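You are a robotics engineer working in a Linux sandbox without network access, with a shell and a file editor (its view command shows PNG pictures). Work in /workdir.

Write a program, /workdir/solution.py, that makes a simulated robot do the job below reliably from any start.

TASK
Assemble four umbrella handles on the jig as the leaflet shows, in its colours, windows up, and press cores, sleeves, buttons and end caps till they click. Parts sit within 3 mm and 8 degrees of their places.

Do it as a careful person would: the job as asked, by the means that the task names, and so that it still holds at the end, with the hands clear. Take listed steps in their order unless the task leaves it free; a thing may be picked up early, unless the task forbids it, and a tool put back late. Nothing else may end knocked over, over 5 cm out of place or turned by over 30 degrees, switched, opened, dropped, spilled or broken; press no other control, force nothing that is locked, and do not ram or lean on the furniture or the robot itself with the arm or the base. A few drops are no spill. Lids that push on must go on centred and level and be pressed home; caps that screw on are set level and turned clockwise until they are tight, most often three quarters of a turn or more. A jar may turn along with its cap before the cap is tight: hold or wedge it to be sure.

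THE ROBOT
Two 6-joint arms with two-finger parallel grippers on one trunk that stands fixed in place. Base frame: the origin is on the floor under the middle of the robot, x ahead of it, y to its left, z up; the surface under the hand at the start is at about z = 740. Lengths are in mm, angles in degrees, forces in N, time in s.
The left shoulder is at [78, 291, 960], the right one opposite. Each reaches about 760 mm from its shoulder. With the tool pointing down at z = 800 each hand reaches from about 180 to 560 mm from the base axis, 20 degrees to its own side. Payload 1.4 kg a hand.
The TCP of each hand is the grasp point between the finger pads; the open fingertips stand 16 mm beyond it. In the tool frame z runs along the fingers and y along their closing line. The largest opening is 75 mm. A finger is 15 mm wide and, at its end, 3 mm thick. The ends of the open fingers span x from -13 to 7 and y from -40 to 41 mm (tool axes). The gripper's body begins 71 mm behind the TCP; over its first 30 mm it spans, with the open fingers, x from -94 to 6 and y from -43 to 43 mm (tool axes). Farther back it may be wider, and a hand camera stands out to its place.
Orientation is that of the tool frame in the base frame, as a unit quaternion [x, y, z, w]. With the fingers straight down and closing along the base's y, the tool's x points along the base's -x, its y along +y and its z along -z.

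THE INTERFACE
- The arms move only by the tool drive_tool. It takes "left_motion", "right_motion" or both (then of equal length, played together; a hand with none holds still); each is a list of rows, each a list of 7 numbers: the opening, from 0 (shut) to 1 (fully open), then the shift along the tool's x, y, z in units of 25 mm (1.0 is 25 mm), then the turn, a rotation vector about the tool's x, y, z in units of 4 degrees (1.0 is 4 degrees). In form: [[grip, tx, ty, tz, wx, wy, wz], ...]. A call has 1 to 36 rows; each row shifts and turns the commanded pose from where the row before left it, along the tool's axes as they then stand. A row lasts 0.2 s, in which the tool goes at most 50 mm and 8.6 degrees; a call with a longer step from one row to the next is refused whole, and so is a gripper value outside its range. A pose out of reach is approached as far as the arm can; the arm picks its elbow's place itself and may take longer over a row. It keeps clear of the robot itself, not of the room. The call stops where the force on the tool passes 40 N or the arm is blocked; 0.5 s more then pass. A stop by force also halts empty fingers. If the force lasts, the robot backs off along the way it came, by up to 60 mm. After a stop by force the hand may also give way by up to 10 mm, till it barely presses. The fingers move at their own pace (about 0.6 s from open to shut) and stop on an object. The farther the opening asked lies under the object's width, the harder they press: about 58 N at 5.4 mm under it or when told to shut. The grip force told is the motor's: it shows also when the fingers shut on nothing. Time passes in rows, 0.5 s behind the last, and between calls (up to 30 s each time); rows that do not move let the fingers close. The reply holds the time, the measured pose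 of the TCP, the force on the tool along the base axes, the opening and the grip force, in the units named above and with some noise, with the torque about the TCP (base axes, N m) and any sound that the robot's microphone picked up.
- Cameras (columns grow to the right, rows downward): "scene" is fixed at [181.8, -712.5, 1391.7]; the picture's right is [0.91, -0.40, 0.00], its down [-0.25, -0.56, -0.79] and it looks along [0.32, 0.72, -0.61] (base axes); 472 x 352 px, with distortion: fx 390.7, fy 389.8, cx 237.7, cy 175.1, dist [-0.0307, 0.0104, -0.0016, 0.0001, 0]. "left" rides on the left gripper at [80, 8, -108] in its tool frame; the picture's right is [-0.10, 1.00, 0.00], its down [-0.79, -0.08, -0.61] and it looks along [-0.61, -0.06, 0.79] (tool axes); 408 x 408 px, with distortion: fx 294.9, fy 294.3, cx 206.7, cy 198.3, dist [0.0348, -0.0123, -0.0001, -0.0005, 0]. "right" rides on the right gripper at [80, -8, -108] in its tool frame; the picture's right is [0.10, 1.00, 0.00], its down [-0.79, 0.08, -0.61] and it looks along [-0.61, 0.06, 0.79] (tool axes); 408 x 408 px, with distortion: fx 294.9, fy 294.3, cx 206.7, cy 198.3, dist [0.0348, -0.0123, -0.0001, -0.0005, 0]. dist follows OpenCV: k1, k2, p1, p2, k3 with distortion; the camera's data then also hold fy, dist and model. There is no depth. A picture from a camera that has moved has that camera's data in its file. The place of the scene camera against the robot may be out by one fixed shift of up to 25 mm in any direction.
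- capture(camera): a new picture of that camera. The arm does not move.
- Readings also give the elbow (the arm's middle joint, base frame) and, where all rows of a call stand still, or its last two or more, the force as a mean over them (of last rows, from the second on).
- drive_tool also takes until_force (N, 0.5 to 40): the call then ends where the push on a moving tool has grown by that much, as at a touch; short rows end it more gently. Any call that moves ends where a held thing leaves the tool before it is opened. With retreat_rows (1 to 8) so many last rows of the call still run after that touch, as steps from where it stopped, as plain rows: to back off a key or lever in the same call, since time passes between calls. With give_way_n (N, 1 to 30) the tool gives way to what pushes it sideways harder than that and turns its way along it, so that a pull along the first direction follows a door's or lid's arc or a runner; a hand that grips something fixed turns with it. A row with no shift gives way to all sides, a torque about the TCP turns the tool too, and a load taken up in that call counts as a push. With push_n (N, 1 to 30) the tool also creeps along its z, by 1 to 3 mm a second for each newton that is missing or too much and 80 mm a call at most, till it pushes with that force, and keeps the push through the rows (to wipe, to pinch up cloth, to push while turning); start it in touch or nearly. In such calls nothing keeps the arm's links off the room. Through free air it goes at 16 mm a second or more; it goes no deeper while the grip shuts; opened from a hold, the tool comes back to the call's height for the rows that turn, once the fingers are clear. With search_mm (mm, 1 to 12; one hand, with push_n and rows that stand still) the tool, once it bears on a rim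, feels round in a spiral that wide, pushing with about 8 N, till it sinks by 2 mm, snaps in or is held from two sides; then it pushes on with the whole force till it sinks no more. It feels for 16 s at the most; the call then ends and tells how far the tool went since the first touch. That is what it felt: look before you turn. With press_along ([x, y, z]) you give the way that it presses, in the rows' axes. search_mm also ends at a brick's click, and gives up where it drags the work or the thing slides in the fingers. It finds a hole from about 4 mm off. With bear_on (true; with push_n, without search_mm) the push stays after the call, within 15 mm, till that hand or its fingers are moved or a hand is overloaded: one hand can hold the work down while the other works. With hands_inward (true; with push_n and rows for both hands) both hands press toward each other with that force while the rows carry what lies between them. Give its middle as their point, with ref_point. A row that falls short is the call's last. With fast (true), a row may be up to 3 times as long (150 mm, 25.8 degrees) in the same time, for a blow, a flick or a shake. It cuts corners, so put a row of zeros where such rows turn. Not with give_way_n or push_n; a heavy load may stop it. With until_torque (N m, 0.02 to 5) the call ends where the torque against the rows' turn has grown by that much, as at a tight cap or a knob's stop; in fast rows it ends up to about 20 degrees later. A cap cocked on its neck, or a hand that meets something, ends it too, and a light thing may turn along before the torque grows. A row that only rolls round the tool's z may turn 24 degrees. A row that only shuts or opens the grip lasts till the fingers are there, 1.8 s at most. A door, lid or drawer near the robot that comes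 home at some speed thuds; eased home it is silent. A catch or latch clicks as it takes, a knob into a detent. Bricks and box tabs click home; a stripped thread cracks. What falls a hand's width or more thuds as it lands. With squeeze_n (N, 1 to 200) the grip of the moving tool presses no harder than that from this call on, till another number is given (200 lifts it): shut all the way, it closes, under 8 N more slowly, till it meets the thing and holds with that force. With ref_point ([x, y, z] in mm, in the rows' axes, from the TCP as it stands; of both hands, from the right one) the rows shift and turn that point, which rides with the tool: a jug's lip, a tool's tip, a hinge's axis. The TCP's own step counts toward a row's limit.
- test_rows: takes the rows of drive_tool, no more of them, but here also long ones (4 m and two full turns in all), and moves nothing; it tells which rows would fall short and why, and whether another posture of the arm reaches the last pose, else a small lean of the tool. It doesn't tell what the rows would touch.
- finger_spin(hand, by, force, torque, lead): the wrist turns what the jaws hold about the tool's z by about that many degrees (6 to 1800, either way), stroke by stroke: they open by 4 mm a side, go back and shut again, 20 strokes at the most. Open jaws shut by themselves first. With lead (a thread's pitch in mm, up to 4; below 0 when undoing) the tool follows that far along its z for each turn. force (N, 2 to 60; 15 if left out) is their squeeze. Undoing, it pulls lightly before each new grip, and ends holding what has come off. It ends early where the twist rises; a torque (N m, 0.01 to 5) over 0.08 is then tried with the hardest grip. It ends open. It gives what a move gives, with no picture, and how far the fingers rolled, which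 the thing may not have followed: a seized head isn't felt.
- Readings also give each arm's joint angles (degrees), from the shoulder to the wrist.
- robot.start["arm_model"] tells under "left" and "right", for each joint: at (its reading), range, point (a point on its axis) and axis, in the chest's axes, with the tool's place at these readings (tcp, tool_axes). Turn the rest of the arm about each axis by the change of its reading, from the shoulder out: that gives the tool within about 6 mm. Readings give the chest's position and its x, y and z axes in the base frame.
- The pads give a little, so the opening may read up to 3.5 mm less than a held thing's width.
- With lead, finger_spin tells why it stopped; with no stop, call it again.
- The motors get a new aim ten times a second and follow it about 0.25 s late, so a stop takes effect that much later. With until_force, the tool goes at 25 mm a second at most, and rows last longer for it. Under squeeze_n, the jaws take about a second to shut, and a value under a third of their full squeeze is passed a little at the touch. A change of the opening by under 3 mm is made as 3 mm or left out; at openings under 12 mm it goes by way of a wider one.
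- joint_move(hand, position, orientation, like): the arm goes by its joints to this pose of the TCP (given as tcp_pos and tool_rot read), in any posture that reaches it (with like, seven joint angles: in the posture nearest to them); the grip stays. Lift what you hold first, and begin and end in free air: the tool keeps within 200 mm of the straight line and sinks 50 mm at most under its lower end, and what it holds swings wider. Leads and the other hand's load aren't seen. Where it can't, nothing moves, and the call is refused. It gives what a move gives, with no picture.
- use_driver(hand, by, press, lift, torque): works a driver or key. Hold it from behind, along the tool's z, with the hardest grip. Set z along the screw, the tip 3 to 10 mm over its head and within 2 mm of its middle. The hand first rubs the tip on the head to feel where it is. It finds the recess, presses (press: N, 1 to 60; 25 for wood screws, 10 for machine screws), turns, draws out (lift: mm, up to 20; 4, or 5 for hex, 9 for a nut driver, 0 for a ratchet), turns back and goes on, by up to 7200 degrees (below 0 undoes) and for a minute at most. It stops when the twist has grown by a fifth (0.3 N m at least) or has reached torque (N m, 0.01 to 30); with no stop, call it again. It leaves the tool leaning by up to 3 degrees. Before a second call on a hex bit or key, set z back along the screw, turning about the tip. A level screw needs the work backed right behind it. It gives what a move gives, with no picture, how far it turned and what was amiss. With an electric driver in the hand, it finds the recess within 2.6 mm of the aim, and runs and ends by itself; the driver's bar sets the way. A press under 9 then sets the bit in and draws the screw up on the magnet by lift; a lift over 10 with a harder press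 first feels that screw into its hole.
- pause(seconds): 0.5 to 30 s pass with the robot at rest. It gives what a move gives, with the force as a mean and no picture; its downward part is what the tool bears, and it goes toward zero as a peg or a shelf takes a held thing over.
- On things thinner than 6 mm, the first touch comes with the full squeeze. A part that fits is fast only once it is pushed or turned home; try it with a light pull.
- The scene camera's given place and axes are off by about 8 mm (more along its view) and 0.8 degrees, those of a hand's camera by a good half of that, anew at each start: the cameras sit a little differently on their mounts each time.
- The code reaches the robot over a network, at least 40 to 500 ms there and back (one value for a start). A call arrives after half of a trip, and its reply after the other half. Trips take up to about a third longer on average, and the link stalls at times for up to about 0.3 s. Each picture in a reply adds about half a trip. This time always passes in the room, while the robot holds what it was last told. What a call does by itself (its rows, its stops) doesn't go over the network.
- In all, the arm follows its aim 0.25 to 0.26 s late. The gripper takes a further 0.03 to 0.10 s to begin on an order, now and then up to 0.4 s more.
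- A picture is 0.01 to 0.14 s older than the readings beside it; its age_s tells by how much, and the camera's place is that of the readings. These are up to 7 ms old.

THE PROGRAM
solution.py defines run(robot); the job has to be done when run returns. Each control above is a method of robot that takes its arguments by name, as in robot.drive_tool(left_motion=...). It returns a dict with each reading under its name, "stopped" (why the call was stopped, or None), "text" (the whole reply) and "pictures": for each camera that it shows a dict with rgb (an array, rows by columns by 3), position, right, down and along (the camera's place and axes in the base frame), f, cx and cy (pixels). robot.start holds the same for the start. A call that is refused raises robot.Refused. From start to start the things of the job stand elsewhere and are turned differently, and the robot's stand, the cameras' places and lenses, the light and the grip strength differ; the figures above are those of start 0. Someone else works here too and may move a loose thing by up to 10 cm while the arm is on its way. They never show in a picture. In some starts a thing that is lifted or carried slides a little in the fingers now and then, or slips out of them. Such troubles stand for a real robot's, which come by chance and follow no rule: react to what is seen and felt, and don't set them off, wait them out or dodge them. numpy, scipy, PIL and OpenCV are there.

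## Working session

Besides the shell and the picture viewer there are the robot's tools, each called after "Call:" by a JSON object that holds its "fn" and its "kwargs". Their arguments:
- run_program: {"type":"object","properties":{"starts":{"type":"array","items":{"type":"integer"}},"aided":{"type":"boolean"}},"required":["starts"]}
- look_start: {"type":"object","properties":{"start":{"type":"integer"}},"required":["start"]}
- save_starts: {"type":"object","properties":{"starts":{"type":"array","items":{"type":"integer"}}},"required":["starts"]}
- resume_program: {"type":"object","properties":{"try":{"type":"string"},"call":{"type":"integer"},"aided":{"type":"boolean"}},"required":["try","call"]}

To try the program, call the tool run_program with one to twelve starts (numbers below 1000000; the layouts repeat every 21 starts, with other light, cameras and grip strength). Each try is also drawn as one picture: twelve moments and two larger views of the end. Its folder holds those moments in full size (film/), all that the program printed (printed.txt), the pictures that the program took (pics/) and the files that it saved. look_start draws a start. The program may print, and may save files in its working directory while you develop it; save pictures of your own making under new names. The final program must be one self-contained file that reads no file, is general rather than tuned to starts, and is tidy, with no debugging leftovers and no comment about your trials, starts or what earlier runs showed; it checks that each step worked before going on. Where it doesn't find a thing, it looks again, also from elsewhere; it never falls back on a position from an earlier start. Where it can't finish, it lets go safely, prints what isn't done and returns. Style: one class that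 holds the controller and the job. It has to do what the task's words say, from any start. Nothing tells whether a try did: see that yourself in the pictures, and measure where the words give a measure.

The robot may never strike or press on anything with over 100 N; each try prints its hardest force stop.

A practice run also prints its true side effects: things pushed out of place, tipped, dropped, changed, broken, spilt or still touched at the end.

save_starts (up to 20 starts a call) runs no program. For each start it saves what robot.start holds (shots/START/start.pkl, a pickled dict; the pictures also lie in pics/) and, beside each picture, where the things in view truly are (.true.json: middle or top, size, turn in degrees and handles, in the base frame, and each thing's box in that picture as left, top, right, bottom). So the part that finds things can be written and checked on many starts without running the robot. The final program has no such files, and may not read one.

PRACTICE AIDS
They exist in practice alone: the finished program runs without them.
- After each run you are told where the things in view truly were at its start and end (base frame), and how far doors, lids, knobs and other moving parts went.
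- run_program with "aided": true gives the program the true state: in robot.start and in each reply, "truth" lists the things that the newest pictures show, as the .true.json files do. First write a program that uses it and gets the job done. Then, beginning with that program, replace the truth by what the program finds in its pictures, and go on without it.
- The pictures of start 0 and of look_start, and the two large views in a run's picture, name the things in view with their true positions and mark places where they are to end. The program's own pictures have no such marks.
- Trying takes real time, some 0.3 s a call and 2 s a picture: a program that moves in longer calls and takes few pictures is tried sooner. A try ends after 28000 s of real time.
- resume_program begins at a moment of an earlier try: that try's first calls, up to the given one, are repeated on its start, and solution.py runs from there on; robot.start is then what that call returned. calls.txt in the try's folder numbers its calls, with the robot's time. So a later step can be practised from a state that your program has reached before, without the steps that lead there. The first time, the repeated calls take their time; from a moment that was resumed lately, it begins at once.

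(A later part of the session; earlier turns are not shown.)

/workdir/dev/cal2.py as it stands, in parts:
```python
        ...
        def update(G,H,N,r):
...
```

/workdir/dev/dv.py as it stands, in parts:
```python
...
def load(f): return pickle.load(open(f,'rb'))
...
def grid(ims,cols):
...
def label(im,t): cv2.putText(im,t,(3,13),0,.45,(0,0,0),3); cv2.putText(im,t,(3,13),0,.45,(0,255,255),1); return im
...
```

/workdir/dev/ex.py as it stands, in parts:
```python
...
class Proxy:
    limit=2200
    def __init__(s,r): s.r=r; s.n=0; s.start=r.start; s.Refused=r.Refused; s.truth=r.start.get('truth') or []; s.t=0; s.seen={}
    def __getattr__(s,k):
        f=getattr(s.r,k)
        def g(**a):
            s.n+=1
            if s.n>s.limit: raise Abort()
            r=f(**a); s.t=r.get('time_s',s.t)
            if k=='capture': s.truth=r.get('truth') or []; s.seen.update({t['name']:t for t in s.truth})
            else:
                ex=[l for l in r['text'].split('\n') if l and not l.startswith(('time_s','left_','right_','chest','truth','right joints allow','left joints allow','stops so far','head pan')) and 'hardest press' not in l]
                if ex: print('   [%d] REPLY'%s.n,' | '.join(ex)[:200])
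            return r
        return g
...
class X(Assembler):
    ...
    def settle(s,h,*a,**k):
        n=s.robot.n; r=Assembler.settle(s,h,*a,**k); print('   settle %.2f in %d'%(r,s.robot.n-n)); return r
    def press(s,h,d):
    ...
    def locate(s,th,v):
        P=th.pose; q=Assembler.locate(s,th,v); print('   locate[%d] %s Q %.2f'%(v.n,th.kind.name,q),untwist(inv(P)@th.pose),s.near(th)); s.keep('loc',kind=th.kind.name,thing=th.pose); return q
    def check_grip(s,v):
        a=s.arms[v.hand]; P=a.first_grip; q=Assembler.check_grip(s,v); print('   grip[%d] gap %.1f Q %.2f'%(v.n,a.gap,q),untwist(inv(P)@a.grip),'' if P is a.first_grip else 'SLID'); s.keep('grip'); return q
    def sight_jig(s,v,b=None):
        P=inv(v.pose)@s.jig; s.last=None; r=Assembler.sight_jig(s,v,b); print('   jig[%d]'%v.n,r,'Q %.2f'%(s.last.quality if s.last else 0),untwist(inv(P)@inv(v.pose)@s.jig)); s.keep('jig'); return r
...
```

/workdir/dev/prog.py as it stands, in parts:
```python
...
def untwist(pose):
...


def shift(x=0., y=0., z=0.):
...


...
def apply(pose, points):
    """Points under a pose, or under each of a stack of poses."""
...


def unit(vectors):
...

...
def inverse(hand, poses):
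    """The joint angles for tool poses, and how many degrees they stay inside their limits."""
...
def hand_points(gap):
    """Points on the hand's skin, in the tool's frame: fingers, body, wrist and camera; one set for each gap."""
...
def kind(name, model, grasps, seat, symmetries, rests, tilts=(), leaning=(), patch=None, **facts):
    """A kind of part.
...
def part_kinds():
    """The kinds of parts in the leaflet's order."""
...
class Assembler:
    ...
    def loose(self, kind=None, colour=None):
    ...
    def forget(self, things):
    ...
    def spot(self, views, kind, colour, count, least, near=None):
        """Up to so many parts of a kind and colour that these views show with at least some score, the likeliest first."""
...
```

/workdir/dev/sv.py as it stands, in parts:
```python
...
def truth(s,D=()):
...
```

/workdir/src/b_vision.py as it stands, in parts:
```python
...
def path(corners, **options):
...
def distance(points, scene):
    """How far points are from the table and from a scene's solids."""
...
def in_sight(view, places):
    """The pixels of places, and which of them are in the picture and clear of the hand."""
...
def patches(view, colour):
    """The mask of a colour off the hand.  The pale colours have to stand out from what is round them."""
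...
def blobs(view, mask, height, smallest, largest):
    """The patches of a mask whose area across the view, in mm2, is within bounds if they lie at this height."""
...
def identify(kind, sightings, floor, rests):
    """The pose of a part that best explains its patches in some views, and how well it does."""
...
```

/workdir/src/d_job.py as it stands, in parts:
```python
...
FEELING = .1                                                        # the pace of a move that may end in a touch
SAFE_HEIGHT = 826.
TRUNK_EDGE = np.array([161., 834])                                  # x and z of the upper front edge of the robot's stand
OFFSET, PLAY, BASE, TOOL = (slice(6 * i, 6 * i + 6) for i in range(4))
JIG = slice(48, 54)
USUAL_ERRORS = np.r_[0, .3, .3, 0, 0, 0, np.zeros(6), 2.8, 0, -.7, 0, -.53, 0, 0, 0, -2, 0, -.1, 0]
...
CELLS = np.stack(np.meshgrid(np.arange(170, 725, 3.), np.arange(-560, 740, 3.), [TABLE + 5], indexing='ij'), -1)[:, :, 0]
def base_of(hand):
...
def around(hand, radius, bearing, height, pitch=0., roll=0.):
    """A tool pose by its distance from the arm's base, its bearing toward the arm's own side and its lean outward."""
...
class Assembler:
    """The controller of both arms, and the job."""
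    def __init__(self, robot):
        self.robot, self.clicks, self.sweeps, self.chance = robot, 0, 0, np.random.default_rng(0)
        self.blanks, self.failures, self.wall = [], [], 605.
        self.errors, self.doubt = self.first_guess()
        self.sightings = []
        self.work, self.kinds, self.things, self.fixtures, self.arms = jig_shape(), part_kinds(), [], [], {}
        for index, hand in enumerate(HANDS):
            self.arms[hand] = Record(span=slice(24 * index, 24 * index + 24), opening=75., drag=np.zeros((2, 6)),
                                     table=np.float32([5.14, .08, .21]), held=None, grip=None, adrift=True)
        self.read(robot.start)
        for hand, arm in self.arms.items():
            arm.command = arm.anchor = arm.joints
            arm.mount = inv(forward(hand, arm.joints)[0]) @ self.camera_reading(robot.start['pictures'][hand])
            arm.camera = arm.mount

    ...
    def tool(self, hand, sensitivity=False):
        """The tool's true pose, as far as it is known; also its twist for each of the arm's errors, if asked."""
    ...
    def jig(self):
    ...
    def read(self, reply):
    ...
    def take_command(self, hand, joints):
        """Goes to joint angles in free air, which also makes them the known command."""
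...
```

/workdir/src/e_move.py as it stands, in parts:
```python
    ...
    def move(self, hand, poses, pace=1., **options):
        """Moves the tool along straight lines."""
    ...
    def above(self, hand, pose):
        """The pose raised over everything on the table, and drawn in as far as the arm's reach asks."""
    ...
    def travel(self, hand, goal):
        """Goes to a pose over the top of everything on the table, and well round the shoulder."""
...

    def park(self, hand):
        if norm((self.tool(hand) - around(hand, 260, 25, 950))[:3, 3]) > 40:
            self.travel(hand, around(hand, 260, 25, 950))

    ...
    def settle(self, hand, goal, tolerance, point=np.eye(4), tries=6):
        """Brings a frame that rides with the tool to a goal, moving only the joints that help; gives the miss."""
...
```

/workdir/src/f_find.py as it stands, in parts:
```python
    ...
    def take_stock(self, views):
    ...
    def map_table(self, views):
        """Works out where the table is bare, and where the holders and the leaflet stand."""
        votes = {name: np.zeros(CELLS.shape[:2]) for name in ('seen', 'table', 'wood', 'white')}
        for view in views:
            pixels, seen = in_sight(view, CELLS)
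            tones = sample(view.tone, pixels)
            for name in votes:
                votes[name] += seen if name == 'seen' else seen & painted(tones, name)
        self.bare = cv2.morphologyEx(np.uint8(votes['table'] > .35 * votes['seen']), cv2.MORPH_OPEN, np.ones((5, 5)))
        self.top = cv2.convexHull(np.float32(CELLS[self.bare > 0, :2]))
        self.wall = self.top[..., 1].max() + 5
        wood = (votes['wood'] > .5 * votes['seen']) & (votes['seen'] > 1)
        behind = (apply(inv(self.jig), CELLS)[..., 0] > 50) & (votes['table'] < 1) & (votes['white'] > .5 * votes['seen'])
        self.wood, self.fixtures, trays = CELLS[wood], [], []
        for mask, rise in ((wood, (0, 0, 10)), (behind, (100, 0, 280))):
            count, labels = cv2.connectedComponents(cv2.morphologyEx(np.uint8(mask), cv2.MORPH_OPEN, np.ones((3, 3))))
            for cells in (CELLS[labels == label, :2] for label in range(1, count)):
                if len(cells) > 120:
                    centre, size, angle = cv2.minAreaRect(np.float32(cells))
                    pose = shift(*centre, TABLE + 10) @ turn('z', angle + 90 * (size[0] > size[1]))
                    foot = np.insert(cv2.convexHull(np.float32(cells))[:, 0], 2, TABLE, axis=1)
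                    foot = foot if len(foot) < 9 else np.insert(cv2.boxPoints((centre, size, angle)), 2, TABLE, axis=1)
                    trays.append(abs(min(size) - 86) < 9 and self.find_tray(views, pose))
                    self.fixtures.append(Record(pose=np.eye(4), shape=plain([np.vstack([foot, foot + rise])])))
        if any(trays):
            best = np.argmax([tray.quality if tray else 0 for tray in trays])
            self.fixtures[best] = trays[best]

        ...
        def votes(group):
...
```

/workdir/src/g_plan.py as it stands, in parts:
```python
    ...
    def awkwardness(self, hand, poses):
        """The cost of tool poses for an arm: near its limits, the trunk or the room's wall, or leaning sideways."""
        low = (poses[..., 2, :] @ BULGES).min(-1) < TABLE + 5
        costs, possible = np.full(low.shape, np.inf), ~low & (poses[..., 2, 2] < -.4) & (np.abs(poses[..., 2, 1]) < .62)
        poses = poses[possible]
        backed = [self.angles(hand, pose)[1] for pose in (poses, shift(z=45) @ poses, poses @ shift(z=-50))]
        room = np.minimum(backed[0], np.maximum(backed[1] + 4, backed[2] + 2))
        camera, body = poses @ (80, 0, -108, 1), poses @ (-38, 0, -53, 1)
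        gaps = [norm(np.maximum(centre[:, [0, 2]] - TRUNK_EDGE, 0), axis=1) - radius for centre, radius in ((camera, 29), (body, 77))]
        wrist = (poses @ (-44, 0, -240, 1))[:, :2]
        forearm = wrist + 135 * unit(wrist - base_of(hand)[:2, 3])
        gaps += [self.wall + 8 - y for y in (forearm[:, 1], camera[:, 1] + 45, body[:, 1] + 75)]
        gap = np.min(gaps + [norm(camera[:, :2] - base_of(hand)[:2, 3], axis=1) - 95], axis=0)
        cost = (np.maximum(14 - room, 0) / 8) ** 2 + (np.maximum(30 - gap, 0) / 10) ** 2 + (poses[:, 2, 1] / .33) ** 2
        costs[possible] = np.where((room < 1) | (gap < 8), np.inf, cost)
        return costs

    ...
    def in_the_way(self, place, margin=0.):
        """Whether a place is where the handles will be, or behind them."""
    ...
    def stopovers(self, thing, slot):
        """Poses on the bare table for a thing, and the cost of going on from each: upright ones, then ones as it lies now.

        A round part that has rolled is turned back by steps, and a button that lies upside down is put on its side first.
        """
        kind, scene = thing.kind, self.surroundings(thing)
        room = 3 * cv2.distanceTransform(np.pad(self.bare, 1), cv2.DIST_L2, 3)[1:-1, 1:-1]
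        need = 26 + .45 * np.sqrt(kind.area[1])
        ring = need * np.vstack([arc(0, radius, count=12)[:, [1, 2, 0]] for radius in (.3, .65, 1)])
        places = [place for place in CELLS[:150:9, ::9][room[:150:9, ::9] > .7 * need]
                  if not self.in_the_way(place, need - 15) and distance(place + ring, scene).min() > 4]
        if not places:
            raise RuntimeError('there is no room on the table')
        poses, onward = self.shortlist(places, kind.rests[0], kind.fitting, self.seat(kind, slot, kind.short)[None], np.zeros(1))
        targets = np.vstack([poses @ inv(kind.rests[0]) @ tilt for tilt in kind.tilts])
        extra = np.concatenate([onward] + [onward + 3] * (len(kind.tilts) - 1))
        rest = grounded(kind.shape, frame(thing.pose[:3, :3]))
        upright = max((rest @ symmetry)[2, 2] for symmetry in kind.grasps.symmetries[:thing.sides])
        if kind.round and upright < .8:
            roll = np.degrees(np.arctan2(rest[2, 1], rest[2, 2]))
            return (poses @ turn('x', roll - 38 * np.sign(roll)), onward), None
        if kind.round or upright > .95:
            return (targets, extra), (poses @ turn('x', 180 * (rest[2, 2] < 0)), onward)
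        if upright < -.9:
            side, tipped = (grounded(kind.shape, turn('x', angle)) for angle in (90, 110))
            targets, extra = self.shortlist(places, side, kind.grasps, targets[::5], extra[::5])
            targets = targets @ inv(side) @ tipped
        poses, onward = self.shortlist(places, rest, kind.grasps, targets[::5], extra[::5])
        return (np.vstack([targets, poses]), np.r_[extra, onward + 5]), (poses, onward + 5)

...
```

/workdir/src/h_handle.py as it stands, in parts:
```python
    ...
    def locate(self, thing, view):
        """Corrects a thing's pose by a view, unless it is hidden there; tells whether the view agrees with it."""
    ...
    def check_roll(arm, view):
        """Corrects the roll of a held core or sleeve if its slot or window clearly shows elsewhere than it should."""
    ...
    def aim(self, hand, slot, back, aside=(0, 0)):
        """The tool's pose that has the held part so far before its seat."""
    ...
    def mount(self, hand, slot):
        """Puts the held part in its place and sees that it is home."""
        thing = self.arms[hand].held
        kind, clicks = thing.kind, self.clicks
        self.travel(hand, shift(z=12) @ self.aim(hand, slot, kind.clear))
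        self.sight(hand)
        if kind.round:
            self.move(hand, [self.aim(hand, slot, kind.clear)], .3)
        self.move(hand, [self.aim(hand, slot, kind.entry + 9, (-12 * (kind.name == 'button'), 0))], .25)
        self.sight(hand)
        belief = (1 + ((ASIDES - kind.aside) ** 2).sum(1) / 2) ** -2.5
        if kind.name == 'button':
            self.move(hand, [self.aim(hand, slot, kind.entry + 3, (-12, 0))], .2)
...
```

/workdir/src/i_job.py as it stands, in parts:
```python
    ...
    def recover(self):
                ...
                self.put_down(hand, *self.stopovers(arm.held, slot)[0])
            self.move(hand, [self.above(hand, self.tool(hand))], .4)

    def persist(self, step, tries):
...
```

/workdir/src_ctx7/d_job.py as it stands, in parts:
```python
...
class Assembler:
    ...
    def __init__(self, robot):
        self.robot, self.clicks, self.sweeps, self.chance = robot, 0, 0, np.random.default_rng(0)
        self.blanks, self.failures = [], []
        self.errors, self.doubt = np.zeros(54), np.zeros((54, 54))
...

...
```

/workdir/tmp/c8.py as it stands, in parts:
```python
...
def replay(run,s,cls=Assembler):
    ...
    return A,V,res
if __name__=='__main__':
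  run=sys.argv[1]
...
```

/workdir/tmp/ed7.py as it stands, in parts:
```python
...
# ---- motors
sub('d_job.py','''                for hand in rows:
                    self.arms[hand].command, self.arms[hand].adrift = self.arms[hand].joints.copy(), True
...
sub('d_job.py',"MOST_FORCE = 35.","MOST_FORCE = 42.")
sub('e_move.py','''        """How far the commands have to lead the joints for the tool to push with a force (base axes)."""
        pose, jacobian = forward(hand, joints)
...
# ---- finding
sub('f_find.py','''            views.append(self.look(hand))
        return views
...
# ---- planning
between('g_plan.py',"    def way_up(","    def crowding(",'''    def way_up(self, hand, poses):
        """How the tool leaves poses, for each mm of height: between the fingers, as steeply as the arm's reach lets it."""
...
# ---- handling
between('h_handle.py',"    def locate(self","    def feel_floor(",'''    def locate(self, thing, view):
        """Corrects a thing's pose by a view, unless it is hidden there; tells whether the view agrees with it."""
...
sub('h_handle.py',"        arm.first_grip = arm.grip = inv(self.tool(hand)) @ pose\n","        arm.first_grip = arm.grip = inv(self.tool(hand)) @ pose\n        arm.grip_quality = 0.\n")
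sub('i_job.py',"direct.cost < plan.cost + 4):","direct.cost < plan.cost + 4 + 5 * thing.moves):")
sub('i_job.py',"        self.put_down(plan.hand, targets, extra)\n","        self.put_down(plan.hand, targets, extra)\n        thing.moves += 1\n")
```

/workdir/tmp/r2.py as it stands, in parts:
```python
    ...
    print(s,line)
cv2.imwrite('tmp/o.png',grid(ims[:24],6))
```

```bash
cd /workdir && cp -r src src_ctx9 && cat > tmp/e100.py <<'E'
import sys; sys.path.insert(0,'tmp'); from ed1 import *
sub('g_plan.py',"base_of(hand)[:2, 3], axis=1) - 95]","base_of(hand)[:2, 3], axis=1) - 100]")
sub('i_job.py',"""            self.move(hand, [self.above(hand, self.tool(hand))], .4)
""","""            self.lift_clear(hand)
""")
sub('e_move.py',"""    def park(self, hand):
""","""    def lift_clear(self, hand):
        \"\"\"Raises a hand over everything on the table; if the robot's body is in its way, outward or else by its joints.\"\"\"
        pose = self.above(hand, self.tool(hand))
        for goal in (pose, shift(*25 * unit((pose - base_of(hand))[:3, 3] * (1, 1, 0)) + (0, 0, 10)) @ pose):
            with suppress(RuntimeError):
                return self.move(hand, [goal], .4)
        return self.take_command(hand, inverse(hand, around(hand, *PARKED))[0])

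    def park(self, hand):
""")
sub('e_move.py',"""around(hand, 260, 25, 950))[:3, 3]) > 40:
            self.travel(hand, around(hand, 260, 25, 950))""","""around(hand, *PARKED))[:3, 3]) > 40:
            self.travel(hand, around(hand, *PARKED))""")
sub('d_job.py',"""SAFE_HEIGHT = 826.
""","""SAFE_HEIGHT = 826.
PARKED = 260, 25, 950
TABLE_SIDE = 603.                                                   # how far to the left of the jig the table ends, at the room's wall
""")
sub('d_job.py',"self.blanks, self.failures, self.wall = [], [], 605.","self.blanks, self.failures = [], []")
sub('g_plan.py',"gaps += [self.wall + 8 - y for","gaps += [self.jig[1, 3] + TABLE_SIDE + 8 - y for")
sub('f_find.py',"""        self.bare = cv2.morphologyEx(np.uint8(votes['table'] > .35 * votes['seen']), cv2.MORPH_OPEN, np.ones((5, 5)))
""","""        bare = (votes['table'] > .35 * votes['seen']) & (CELLS[..., 1] < self.jig[1, 3] + TABLE_SIDE)
        self.bare = cv2.morphologyEx(np.uint8(bare), cv2.MORPH_OPEN, np.ones((5, 5)))
""")
sub('f_find.py',"""        self.wall = self.top[..., 1].max() + 5
""","")
sub('g_plan.py',"""                  if not self.in_the_way(place, need - 15) and distance(place + ring, scene).min() > 4]""",
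"""                  if place[1] < self.jig[1, 3] + TABLE_SIDE - 170 and not self.in_the_way(place, need - 15)
                  and distance(place + ring, scene).min() > 4]""")
sub('h_handle.py',"""        kind, clicks = thing.kind, self.clicks
        self.travel(""","""        kind, clicks = thing.kind, self.clicks
        if np.isinf(self.awkwardness(hand, self.aim(hand, slot, kind.short)[None])[0]):
            raise RuntimeError('the %s sits askew in the fingers' % kind.name)
        self.travel(""")
E
python tmp/e100.py && python build.py && python - <<'E'
import re
s=open('/workdir/dev/ex.py').read()
s=s.replace("""P=th.pose; q=Assembler.locate(s,th,v); print('   locate[%d] %s Q %.2f'%(v.n,th.kind.name,q),""","""P=th.pose; q=Assembler.locate(s,th,v); print('   locate[%d] %s %s'%(v.n,th.kind.name,q if th.pose is not P or not q else 'hidden'),""")
s=s.replace("""n=s.robot.n; r=Assembler.settle(s,h,*a,**k); print('   settle %.2f in %d'%(r,s.robot.n-n)); return r""",
"""n=s.robot.n; r=Assembler.settle(s,h,*a,**k); print('   settle %.2f in %d'%(r,s.robot.n-n),untwist(inv(s.tool(h)@(a[2] if len(a)>2 else np.eye(4)))@a[0]) if r>2 else ''); return r""")
s=s.replace("""    def sight_jig(s,v,b=None):""","""    def check_roll(s,a,v):
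        P=a.grip; Assembler.check_roll(a,v)
        if P is not a.grip: print('   ROLL',untwist(inv(P)@a.grip)[3])
    def sight_jig(s,v,b=None):""")
s=s.replace("limit=2200","limit=1900")
open('/workdir/dev/ex.py','w').write(s)
E
cat > tmp/f1.py <<'E'
# replay calibration + stock; compare with truth
from v1 import *
from c8 import replay
from sv import truth
def check(A,T,s):
    out=[]; used=set()
    for t in T:
        nm=t['name']; k=nm.split()[-1]
        if k not in A.kinds: continue
        c=[(norm((th.pose[:3,3]-t['centre'])[:2]),i,th) for i,th in enumerate(A.things) if th.kind.name==k and (k in('core','catch','cap') or nm.startswith(th.colour))]
        d,i,th=min(c,key=lambda x:x[0]) if c else (999,-1,None)
        if d<14: used.add(i)
        if d>=14 or th.score<.6: out.append('%s%s (%d %d %d) t%s %s'%('MISS ' if d>=14 else 'low ',nm,*t['centre'],t.get('tilt'),'' if d>=14 else '%.2f'%th.score))
    for i,th in enumerate(A.things):
        if i not in used: out.append('FALSE %s %s (%d %d %d) %.2f'%(th.colour,th.kind.name,*th.pose[:3,3],th.score))
    return out
if __name__=='__main__':
  run=sys.argv[1]
  for s in map(int,sys.argv[2:]):
    t=time.time(); f=f'tmp/rp{run}_{s}.pkl'
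    if os.path.exists(f):
        d,V=load(f); A=Assembler.__new__(Assembler); vars(A).update(d); A.kinds=part_kinds()
    else:
        A,V,res=replay(run,s); pickle.dump(({k:v for k,v in vars(A).items() if k not in('robot','reply','last')},V),open(f,'wb'))
    A.take_stock(V); T=truth(s,[dict(truth=v.truth) for v in V])
    print(s,s%21,'%.0fs'%(time.time()-t),'; '.join(check(A,T,s)),flush=True)
E
(python tmp/f1.py 025 28 31 36 38 39 > tmp/o1.txt 2>&1 &) ; python tmp/f1.py 025 40 29 43 37 27 > tmp/o2.txt 2>&1; sleep 5; cat tmp/o1.txt tmp/o2.txt; df -h /workdir | tail -1
```

```text
28 7 13s MISS sprung core (270 -94 767) t90 ; FALSE white cap (534 335 769) 0.98; FALSE white cap (473 442 769) 0.94
31 10 14s FALSE white cap (523 432 769) 0.93; FALSE white cap (461 326 769) 0.93; FALSE white cap (551 485 769) 0.75
36 15 13s MISS white button (511 114 752) t0 ; FALSE white button (457 266 751) 0.69
38 17 13s FALSE white cap (491 457 769) 0.95; FALSE white cap (500 395 769) 0.91; FALSE white cap (515 273 770) 0.89; FALSE white cap (508 333 769) 0.82
39 18 14s FALSE white cap (547 420 769) 0.82; FALSE white cap (578 468 769) 0.75; FALSE white cap (480 316 769) 0.73
40 19 14s FALSE white cap (555 385 769) 0.94; FALSE white cap (535 442 769) 0.93; FALSE white cap (596 270 769) 0.92
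29 8 14s low beige catch (528 -258 746) t77 0.46; FALSE white cap (571 181 769) 0.89
43 1 13s FALSE white cap (525 434 769) 0.90; FALSE white cap (512 307 769) 0.85; FALSE white cap (529 493 769) 0.79
37 16 17s 
27 6 14s MISS white button (225 -133 744) t0 ; FALSE white cap (414 311 769) 0.94; FALSE white cap (439 431 769) 0.91; FALSE white cap (451 492 769) 0.83; FALSE white button (408 219 755) 0.51
/dev/vda        252G  8.9G   73G  11% /
```

```bash
cd /workdir && cat > tmp/f2.py <<'E'
# show the views of a place: run start x y z [colour]
from v1 import *
from sv import truth
def get(run,s):
    d,V=load(f'tmp/rp{run}_{s}.pkl'); A=Assembler.__new__(Assembler); vars(A).update(d); A.kinds=part_kinds(); return A,V
def crops(V,p,colour,n=6,size=90,sc=3):
    ims=[]; S=[v for v in V if in_sight(v,np.array(p))[1]]; S.sort(key=lambda v:norm(v.pose[:3,3]-p))
    for v in S[:n]:
        u=in_sight(v,np.array(p))[0]; a=cv2.getRectSubPix(np.ascontiguousarray(np.clip(v.rgb[...,::-1]*1.1,0,255).astype(np.uint8)),(size,size),tuple(map(float,u)))
        m=cv2.getRectSubPix(np.uint8(patches(v,colour))*255,(size,size),tuple(map(float,u)))
        a=cv2.resize(a,None,fx=sc,fy=sc,interpolation=cv2.INTER_CUBIC); m=cv2.resize(cv2.merge([m]*3),None,fx=sc,fy=sc,interpolation=0)
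        ims.append(label(np.ascontiguousarray(np.vstack([a[::-1,::-1],m[::-1,::-1]])),'%d d%.0f'%(v.n,norm(v.pose[:3,3]-p))))
    return ims
if __name__=='__main__':
    ims=[]
    for a in sys.argv[2:]:
        s,x,y,z,c=a.split(','); A,V=get(sys.argv[1],int(s)); r=crops(V,(float(x),float(y),float(z)),c,size=70,sc=3); ims+=r+[0*r[0]]*(6-len(r))
    cv2.imwrite('tmp/o.png',grid(ims,6))
E
python tmp/f2.py 025 36,511,114,752,white 27,225,-133,744,white 29,528,-258,746,beige; python - <<'E'
import sys; sys.path.insert(0,'tmp')
from f2 import *
A,V=get('025',28); A.take_stock(V)
print([t.pose[:3,3] for t in A.loose('core')],[t['centre'] for t in truth(28,[dict(truth=v.truth) for v in V]) if 'core' in t['name']])
E
```

```text
[array([ 290.91, -276.16,  766.51]), array([ 284.23, -213.57,  766.71]), array([ 273.22, -152.88,  766.67])] [[270.0, -94.0, 767.0], [277.0, -155.0, 767.0], [284.0, -217.0, 767.0], [291.0, -278.0, 767.0]]
```

View /workdir/tmp/o.png

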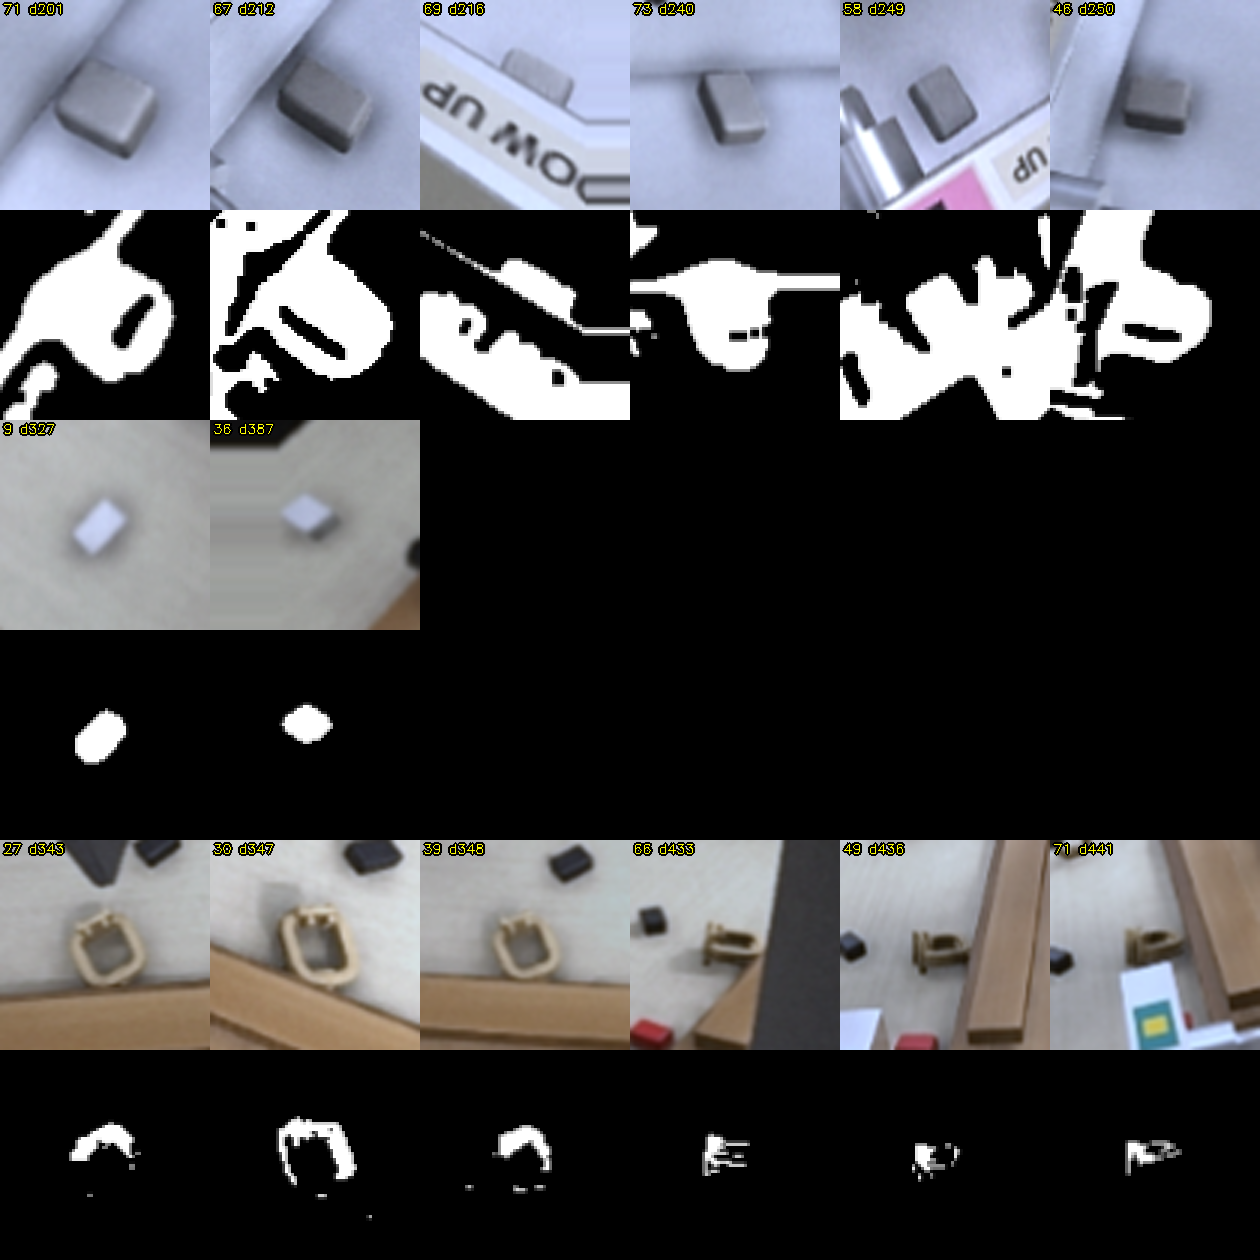

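```bash
cd /workdir && cat > tmp/f3.py <<'E'
from f2 import *
def ground(v):
    coarse = cv2.medianBlur(np.clip(128 + v.tone[::4, ::4] * (90, 300, 300), 0, 255).astype(np.uint8), 17)
    return (cv2.resize(coarse, v.free.shape) - 128.) / (90, 300, 300)
A,V=get('025',36); p=np.array([511,114,756.])
for v in sorted([v for v in V if in_sight(v,p)[1]],key=lambda v:norm(v.pose[:3,3]-p))[:8]:
    u=in_sight(v,p)[0].round().astype(int); print(v.n,'button',v.tone[u[1]-2:u[1]+3,u[0]-2:u[0]+3].mean((0,1)),'ground',ground(v)[u[1],u[0]])
A,V=get('025',29); p=np.array([528,-258,746.])
for v in sorted([v for v in V if in_sight(v,p)[1]],key=lambda v:norm(v.pose[:3,3]-p))[:3]:
    u=in_sight(v,p)[0].round().astype(int); print(v.n,'ground',ground(v)[u[1],u[0]])
    for dy in (-9,0,8): print('   ',v.tone[u[1]+dy,u[0]-14:u[0]+15:2].T.round(2))
A,V=get('025',27); A.take_stock(V); print(A.top[:,0].tolist(), cv2.pointPolygonTest(A.top,(225.,-133.),True))
A,V=get('025',28); A.take_stock(V); print(A.top[:,0].tolist())
ims=crops(V,(270,-94,767),'black',size=100,sc=2); cv2.imwrite('tmp/o.png',grid(ims,6))
E
python tmp/f3.py
```

```text
71 button [-0.21 -0.03 -0.12] ground [-0.04 -0.05 -0.16]
67 button [-0.39 -0.02 -0.1 ] ground [-0.02 -0.06 -0.16]
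69 button [ 0.18 -0.05 -0.15] ground [ 0.13 -0.05 -0.14]
73 button [-0.17 -0.03 -0.12] ground [ 0.04 -0.06 -0.16]
58 button [-0.28 -0.03 -0.13] ground [-0.06 -0.04 -0.15]
46 button [-0.4  -0.03 -0.1 ] ground [-0.02 -0.06 -0.16]
44 button [-0.3  -0.02 -0.1 ] ground [-0.26 -0.05 -0.14]
62 button [-0.19 -0.03 -0.13] ground [ 0.07 -0.04 -0.16]
27 ground [-0.27  0.02  0.01]
    [[-0.37 -0.54 -0.44 -0.18 -0.15 -0.2  -0.42 -0.61 -0.5  -0.19 -0.15 -0.39 -0.41 -0.32 -0.27]
 [ 0.02  0.07  0.09  0.07  0.07  0.07  0.07  0.07  0.07  0.07  0.07  0.06  0.03  0.02  0.02]
 [ 0.02  0.09  0.14  0.1   0.11  0.1   0.12  0.12  0.12  0.1   0.09  0.1   0.04  0.02  0.01]]
    [[-0.17 -0.11 -0.08 -0.43 -0.54 -0.54 -0.57 -0.59 -0.6  -0.6  -0.65 -0.28 -0.11 -0.26 -0.22]
 [ 0.03  0.06  0.06  0.06  0.04  0.04  0.04  0.03  0.05  0.05  0.09  0.08  0.06  0.04  0.02]
 [ 0.05  0.1   0.1   0.11  0.05  0.04  0.04  0.05  0.05  0.05  0.15  0.13  0.1   0.08  0.02]]
    [[-0.03 -0.07 -0.1  -0.09 -0.15 -0.31 -0.45 -0.19 -0.35 -0.19 -0.13 -0.16 -0.19 -0.19 -0.12]
 [ 0.    0.01  0.02  0.05  0.07  0.09  0.11  0.07  0.1   0.07  0.05  0.04  0.02  0.01  0.  ]
 [-0.    0.    0.04  0.08  0.12  0.15  0.2   0.12  0.17  0.1   0.08  0.07  0.04  0.02  0.01]]
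30 ground [-0.11  0.02  0.02]
    [[ 0.07  0.09 -0.04 -0.3  -0.26 -0.17 -0.27 -0.36 -0.19 -0.02 -0.27 -0.79 -0.93 -0.75 -0.58]
 [ 0.04  0.06  0.08  0.09  0.07  0.06  0.07  0.08  0.07  0.07  0.1   0.17  0.18  0.16  0.16]
 [ 0.07  0.1   0.13  0.16  0.13  0.09  0.11  0.12  0.11  0.09  0.15  0.28  0.2   0.15  0.17]]
    [[ 0.09  0.1  -0.   -0.71 -0.85 -0.7  -0.42 -0.31 -0.3  -0.31 -0.18 -0.03 -0.42 -0.79 -0.59]
 [ 0.02  0.05  0.06  0.13  0.07  0.05  0.03  0.03  0.03  0.04  0.06  0.07  0.1   0.1   0.04]
 [ 0.03  0.09  0.11  0.28  0.13  0.02  0.01  0.03  0.03  0.06  0.1   0.1   0.16  0.12  0.04]]
    [[ 0.17  0.15  0.12  0.02 -0.02 -0.35 -0.78 -0.36 -0.13 -0.69 -0.43 -0.05 -0.14 -0.39 -0.32]
 [-0.01 -0.    0.03  0.07  0.07  0.11  0.19  0.11  0.09  0.18  0.12  0.07  0.07  0.06  0.02]
 [ 0.    0.01  0.05  0.11  0.1   0.18  0.38  0.18  0.11  0.36  0.2   0.1   0.1   0.1   0.02]]
39 ground [-0.18  0.01  0.01]
    [[-0.19 -0.3  -0.39 -0.27 -0.13 -0.14 -0.19 -0.26 -0.2  -0.15 -0.43 -0.57 -0.47 -0.37 -0.31]
 [ 0.01  0.03  0.07  0.08  0.07  0.08  0.07  0.07  0.07  0.07  0.1   0.07  0.04  0.03  0.03]
 [ 0.01  0.03  0.11  0.12  0.1   0.1   0.1   0.1   0.1   0.09  0.13  0.08  0.03  0.02  0.02]]
    [[-0.06 -0.08 -0.02 -0.11 -0.62 -0.66 -0.57 -0.55 -0.56 -0.6  -0.52 -0.15 -0.25 -0.32 -0.21]
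 [ 0.01  0.02  0.04  0.05  0.08  0.04  0.03  0.04  0.04  0.06  0.09  0.07  0.06  0.02  0.01]
 [ 0.01  0.04  0.09  0.1   0.15  0.05  0.03  0.03  0.04  0.08  0.14  0.1   0.11  0.06  0.02]]
    [[ 0.06  0.04  0.01 -0.   -0.06 -0.13 -0.09 -0.2  -0.24 -0.14 -0.08 -0.16 -0.22 -0.18 -0.11]
 [-0.02 -0.01  0.    0.01  0.04  0.06  0.06  0.08  0.08  0.05  0.04  0.03  0.   -0.    0.  ]
 [ 0.    0.    0.    0.02  0.06  0.1   0.11  0.14  0.13  0.09  0.06  0.06  0.02  0.   -0.  ]]
[[722.0, -74.0], [701.0, 661.0], [659.0, 664.0], [302.0, 667.0], [266.0, 667.0], [179.0, 661.0], [176.0, 658.0], [176.0, 454.0], [179.0, -527.0], [722.0, -527.0]] 47.2046722378313
[[722.0, -17.0], [698.0, 709.0], [632.0, 712.0], [314.0, 712.0], [185.0, 709.0], [182.0, 706.0], [179.0, 700.0], [179.0, -236.0], [182.0, -476.0], [722.0, -476.0]]Traceback (most recent call last):
  File "/workdir/tmp/f3.py", line 14, in <module>
    ims=crops(V,(270,-94,767),'black',size=100,sc=2); cv2.imwrite('tmp/o.png',grid(ims,6))
                                                                              ~~~~^^^^^^^
  File "/workdir/dev/dv.py", line 22, in grid
    H=max(i.shape[0] for i in ims);W=max(i.shape[1] for i in ims);o=np.zeros((H*((len(ims)+cols-1)//cols),W*cols,3),np.uint8)
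ValueError: max() iterable argument is empty
```

```bash
cd /workdir && cat > tmp/f4.py <<'E'
from f2 import *
ims=[]
for s in (28,27,37):
    A,V=get('025',s); G=CELLS.copy(); G[...,2]=755
    c=sum(in_sight(v,G)[1]&(norm(G-v.pose[:3,3],axis=-1)<420) for v in V[:22]); im=cv2.applyColorMap(np.uint8(np.clip(c*50,0,255)),cv2.COLORMAP_VIRIDIS); im[c==0]=(0,0,255)
    for v in V[:22]: p=v.pose[:3,3]; cv2.circle(im,(int((p[1]+560)/3),int((p[0]-170)/3)),2,(255,255,255),-1)
    ims.append(cv2.resize(np.ascontiguousarray(im[::-1,::-1]),None,fx=2,fy=2,interpolation=0))
    print([ (v.hand[0],v.pose[:3,3].round().tolist()) for v in V[:4]])
cv2.imwrite('tmp/o.png',grid(ims,1))
E
python tmp/f4.py
```

```text
[('l', [229.0, 225.0, 1054.0]), ('r', [232.0, -223.0, 1066.0]), ('l', [231.0, 356.0, 1052.0]), ('r', [242.0, -351.0, 1065.0])]
[('l', [220.0, 223.0, 1044.0]), ('r', [221.0, -220.0, 1059.0]), ('l', [228.0, 359.0, 1042.0]), ('r', [238.0, -344.0, 1054.0])]
[('l', [218.0, 218.0, 1048.0]), ('r', [215.0, -223.0, 1052.0]), ('l', [231.0, 349.0, 1047.0]), ('r', [225.0, -349.0, 1053.0])]
```

View /workdir/tmp/o.png

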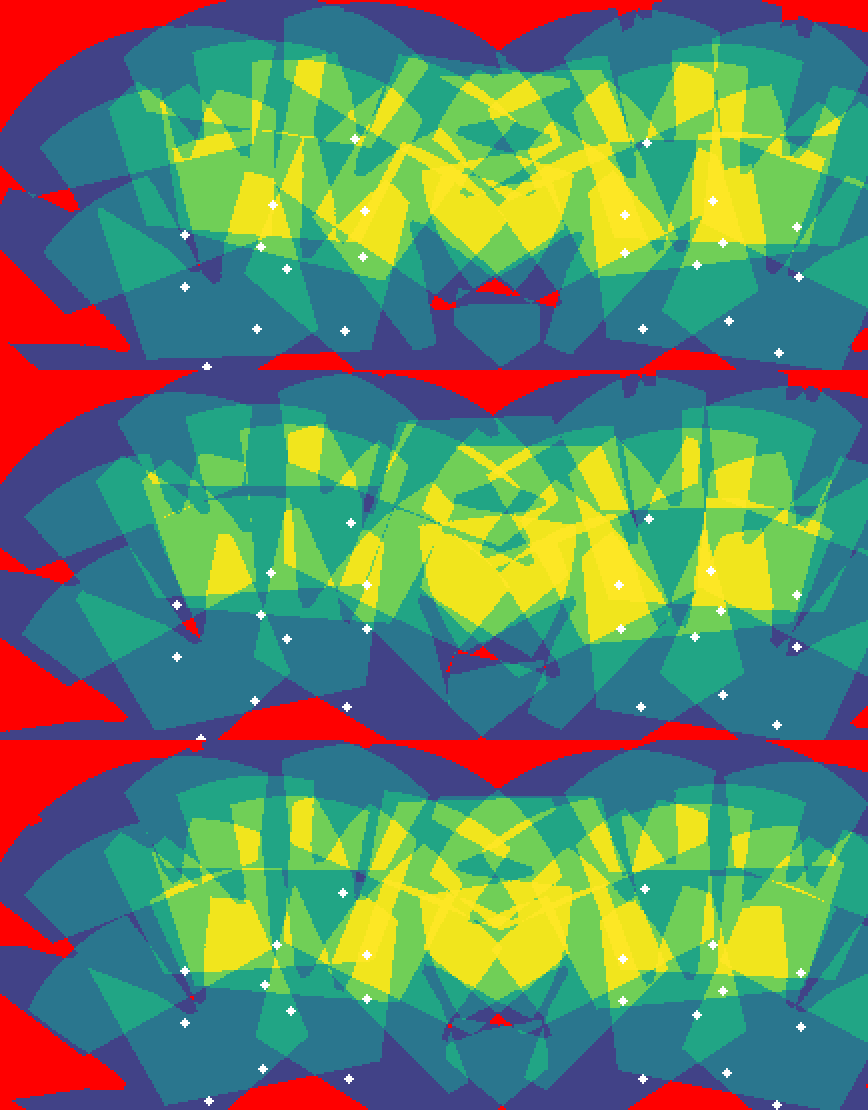

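```bash
cd /workdir && cat > tmp/f5.py <<'E'
from f2 import *
import copy
SS=[get('025',s) for s in (28,27,37)]
G=CELLS[::2,::2].copy(); G[...,2]=750; R=(G[...,0]>200)&(G[...,0]<660)&(G[...,1]>-520)&(G[...,1]<600)
def cov(A,V,st):
    c=0
    for h in HANDS:
        v=copy.copy([v for v in V if v.hand==h][0]); a=A.arms[h]; a.joints=a.command=a.anchor=inverse(h,around(h,*st))[0]; v.pose=A.tool(h)@a.camera
        m=cv2.erode(np.uint8(in_sight(v,G)[1]),np.ones((5,5)))
        c=c+m*np.clip((470-norm(G-v.pose[:3,3],axis=-1))/120,0,1)
    return c
def bad(c): return (np.maximum(0,2-c)**3)[R].sum()
C=[sum(cov(A,V,st) for st in SWEEP) for A,V in SS]; print('now',[bad(c) for c in C])
cand=[]
for st in product((200,230,260,290,320),range(-45,50,10),(900,930),(-24,-12,0),(-90,-45,0,45,90)):
    P=around('right',*st)
    if np.isfinite(SS[0][0].awkwardness('right',P[None])[0]) and SS[0][0].awkwardness('right',P[None])[0]<2 and apply(P,hand_points(75))[:,1].max()<-45: cand.append(st)
print(len(cand)); CC={st:[cov(A,V,st) for A,V in SS] for st in cand}
for k in range(3):
    r=sorted((sum(bad(c+d) for c,d in zip(C,CC[st])),st) for st in cand); print(r[:4]); C=[c+d for c,d in zip(C,CC[r[0][1]])]
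E
python tmp/f5.py; cat > tmp/f6.py <<'E'
from f2 import *
A,V=get('025',27); A.take_stock(V); A.forget([t for t in A.loose('button','white')]); k=A.kinds['button']
for v in V:
    for b in blobs(v,patches(v,'white'),749,*k.area):
        if norm(b.place[:2]-(225,-133))<30: print(v.n,b.place,b.range,identify(k,[b],740,k.rests)[0])
print([td for td in [(t.pose[:3,3],t.score) for t in A.spot(V,k,'white',3,0)]])
E
python tmp/f6.py
```

```text
now [np.float64(5730.8113454177565), np.float64(6752.874543293547), np.float64(5318.9292457753)]
757
[(np.float64(9339.063839598868), (200, -35, 930, 0, -45)), (np.float64(9551.154163784526), (260, -35, 930, -12, -45)), (np.float64(9601.350194147499), (290, -15, 900, -12, 90)), (np.float64(9655.754481480144), (230, -45, 930, 0, -45))]
[(np.float64(4743.72406841969), (320, 25, 930, 0, -45)), (np.float64(4788.629398967867), (230, 45, 930, 0, 45)), (np.float64(4792.109203291665), (230, 45, 900, 0, 45)), (np.float64(4900.919382073376), (200, 45, 930, 0, 45))]
[(np.float64(3500.4593090792114), (260, -45, 900, 0, -45)), (np.float64(3502.058392377256), (260, -45, 930, -12, -45)), (np.float64(3539.08597695115), (260, -45, 930, 0, -45)), (np.float64(3539.800902826367), (230, -45, 930, 0, -45))]
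9 [ 223.38 -133.54  749.  ] 303.23717865860976 0.9455916299465993
36 [ 223.96 -132.21  749.  ] 324.72759022133664 0.7777911206370873
[(array([585.07, 376.68, 771.65]), np.float64(0.9223639318083822)), (array([ 222.3 , -131.44,  743.55]), np.float64(0.837248737680279)), (array([408.68, 219.53, 755.88]), np.float64(0.5106794559203333))]
```

```bash
cd /workdir && python tmp/f2.py 025 27,585,377,771,white 27,408,219,756,white 36,457,266,751,white
```

```text
(no output)
```

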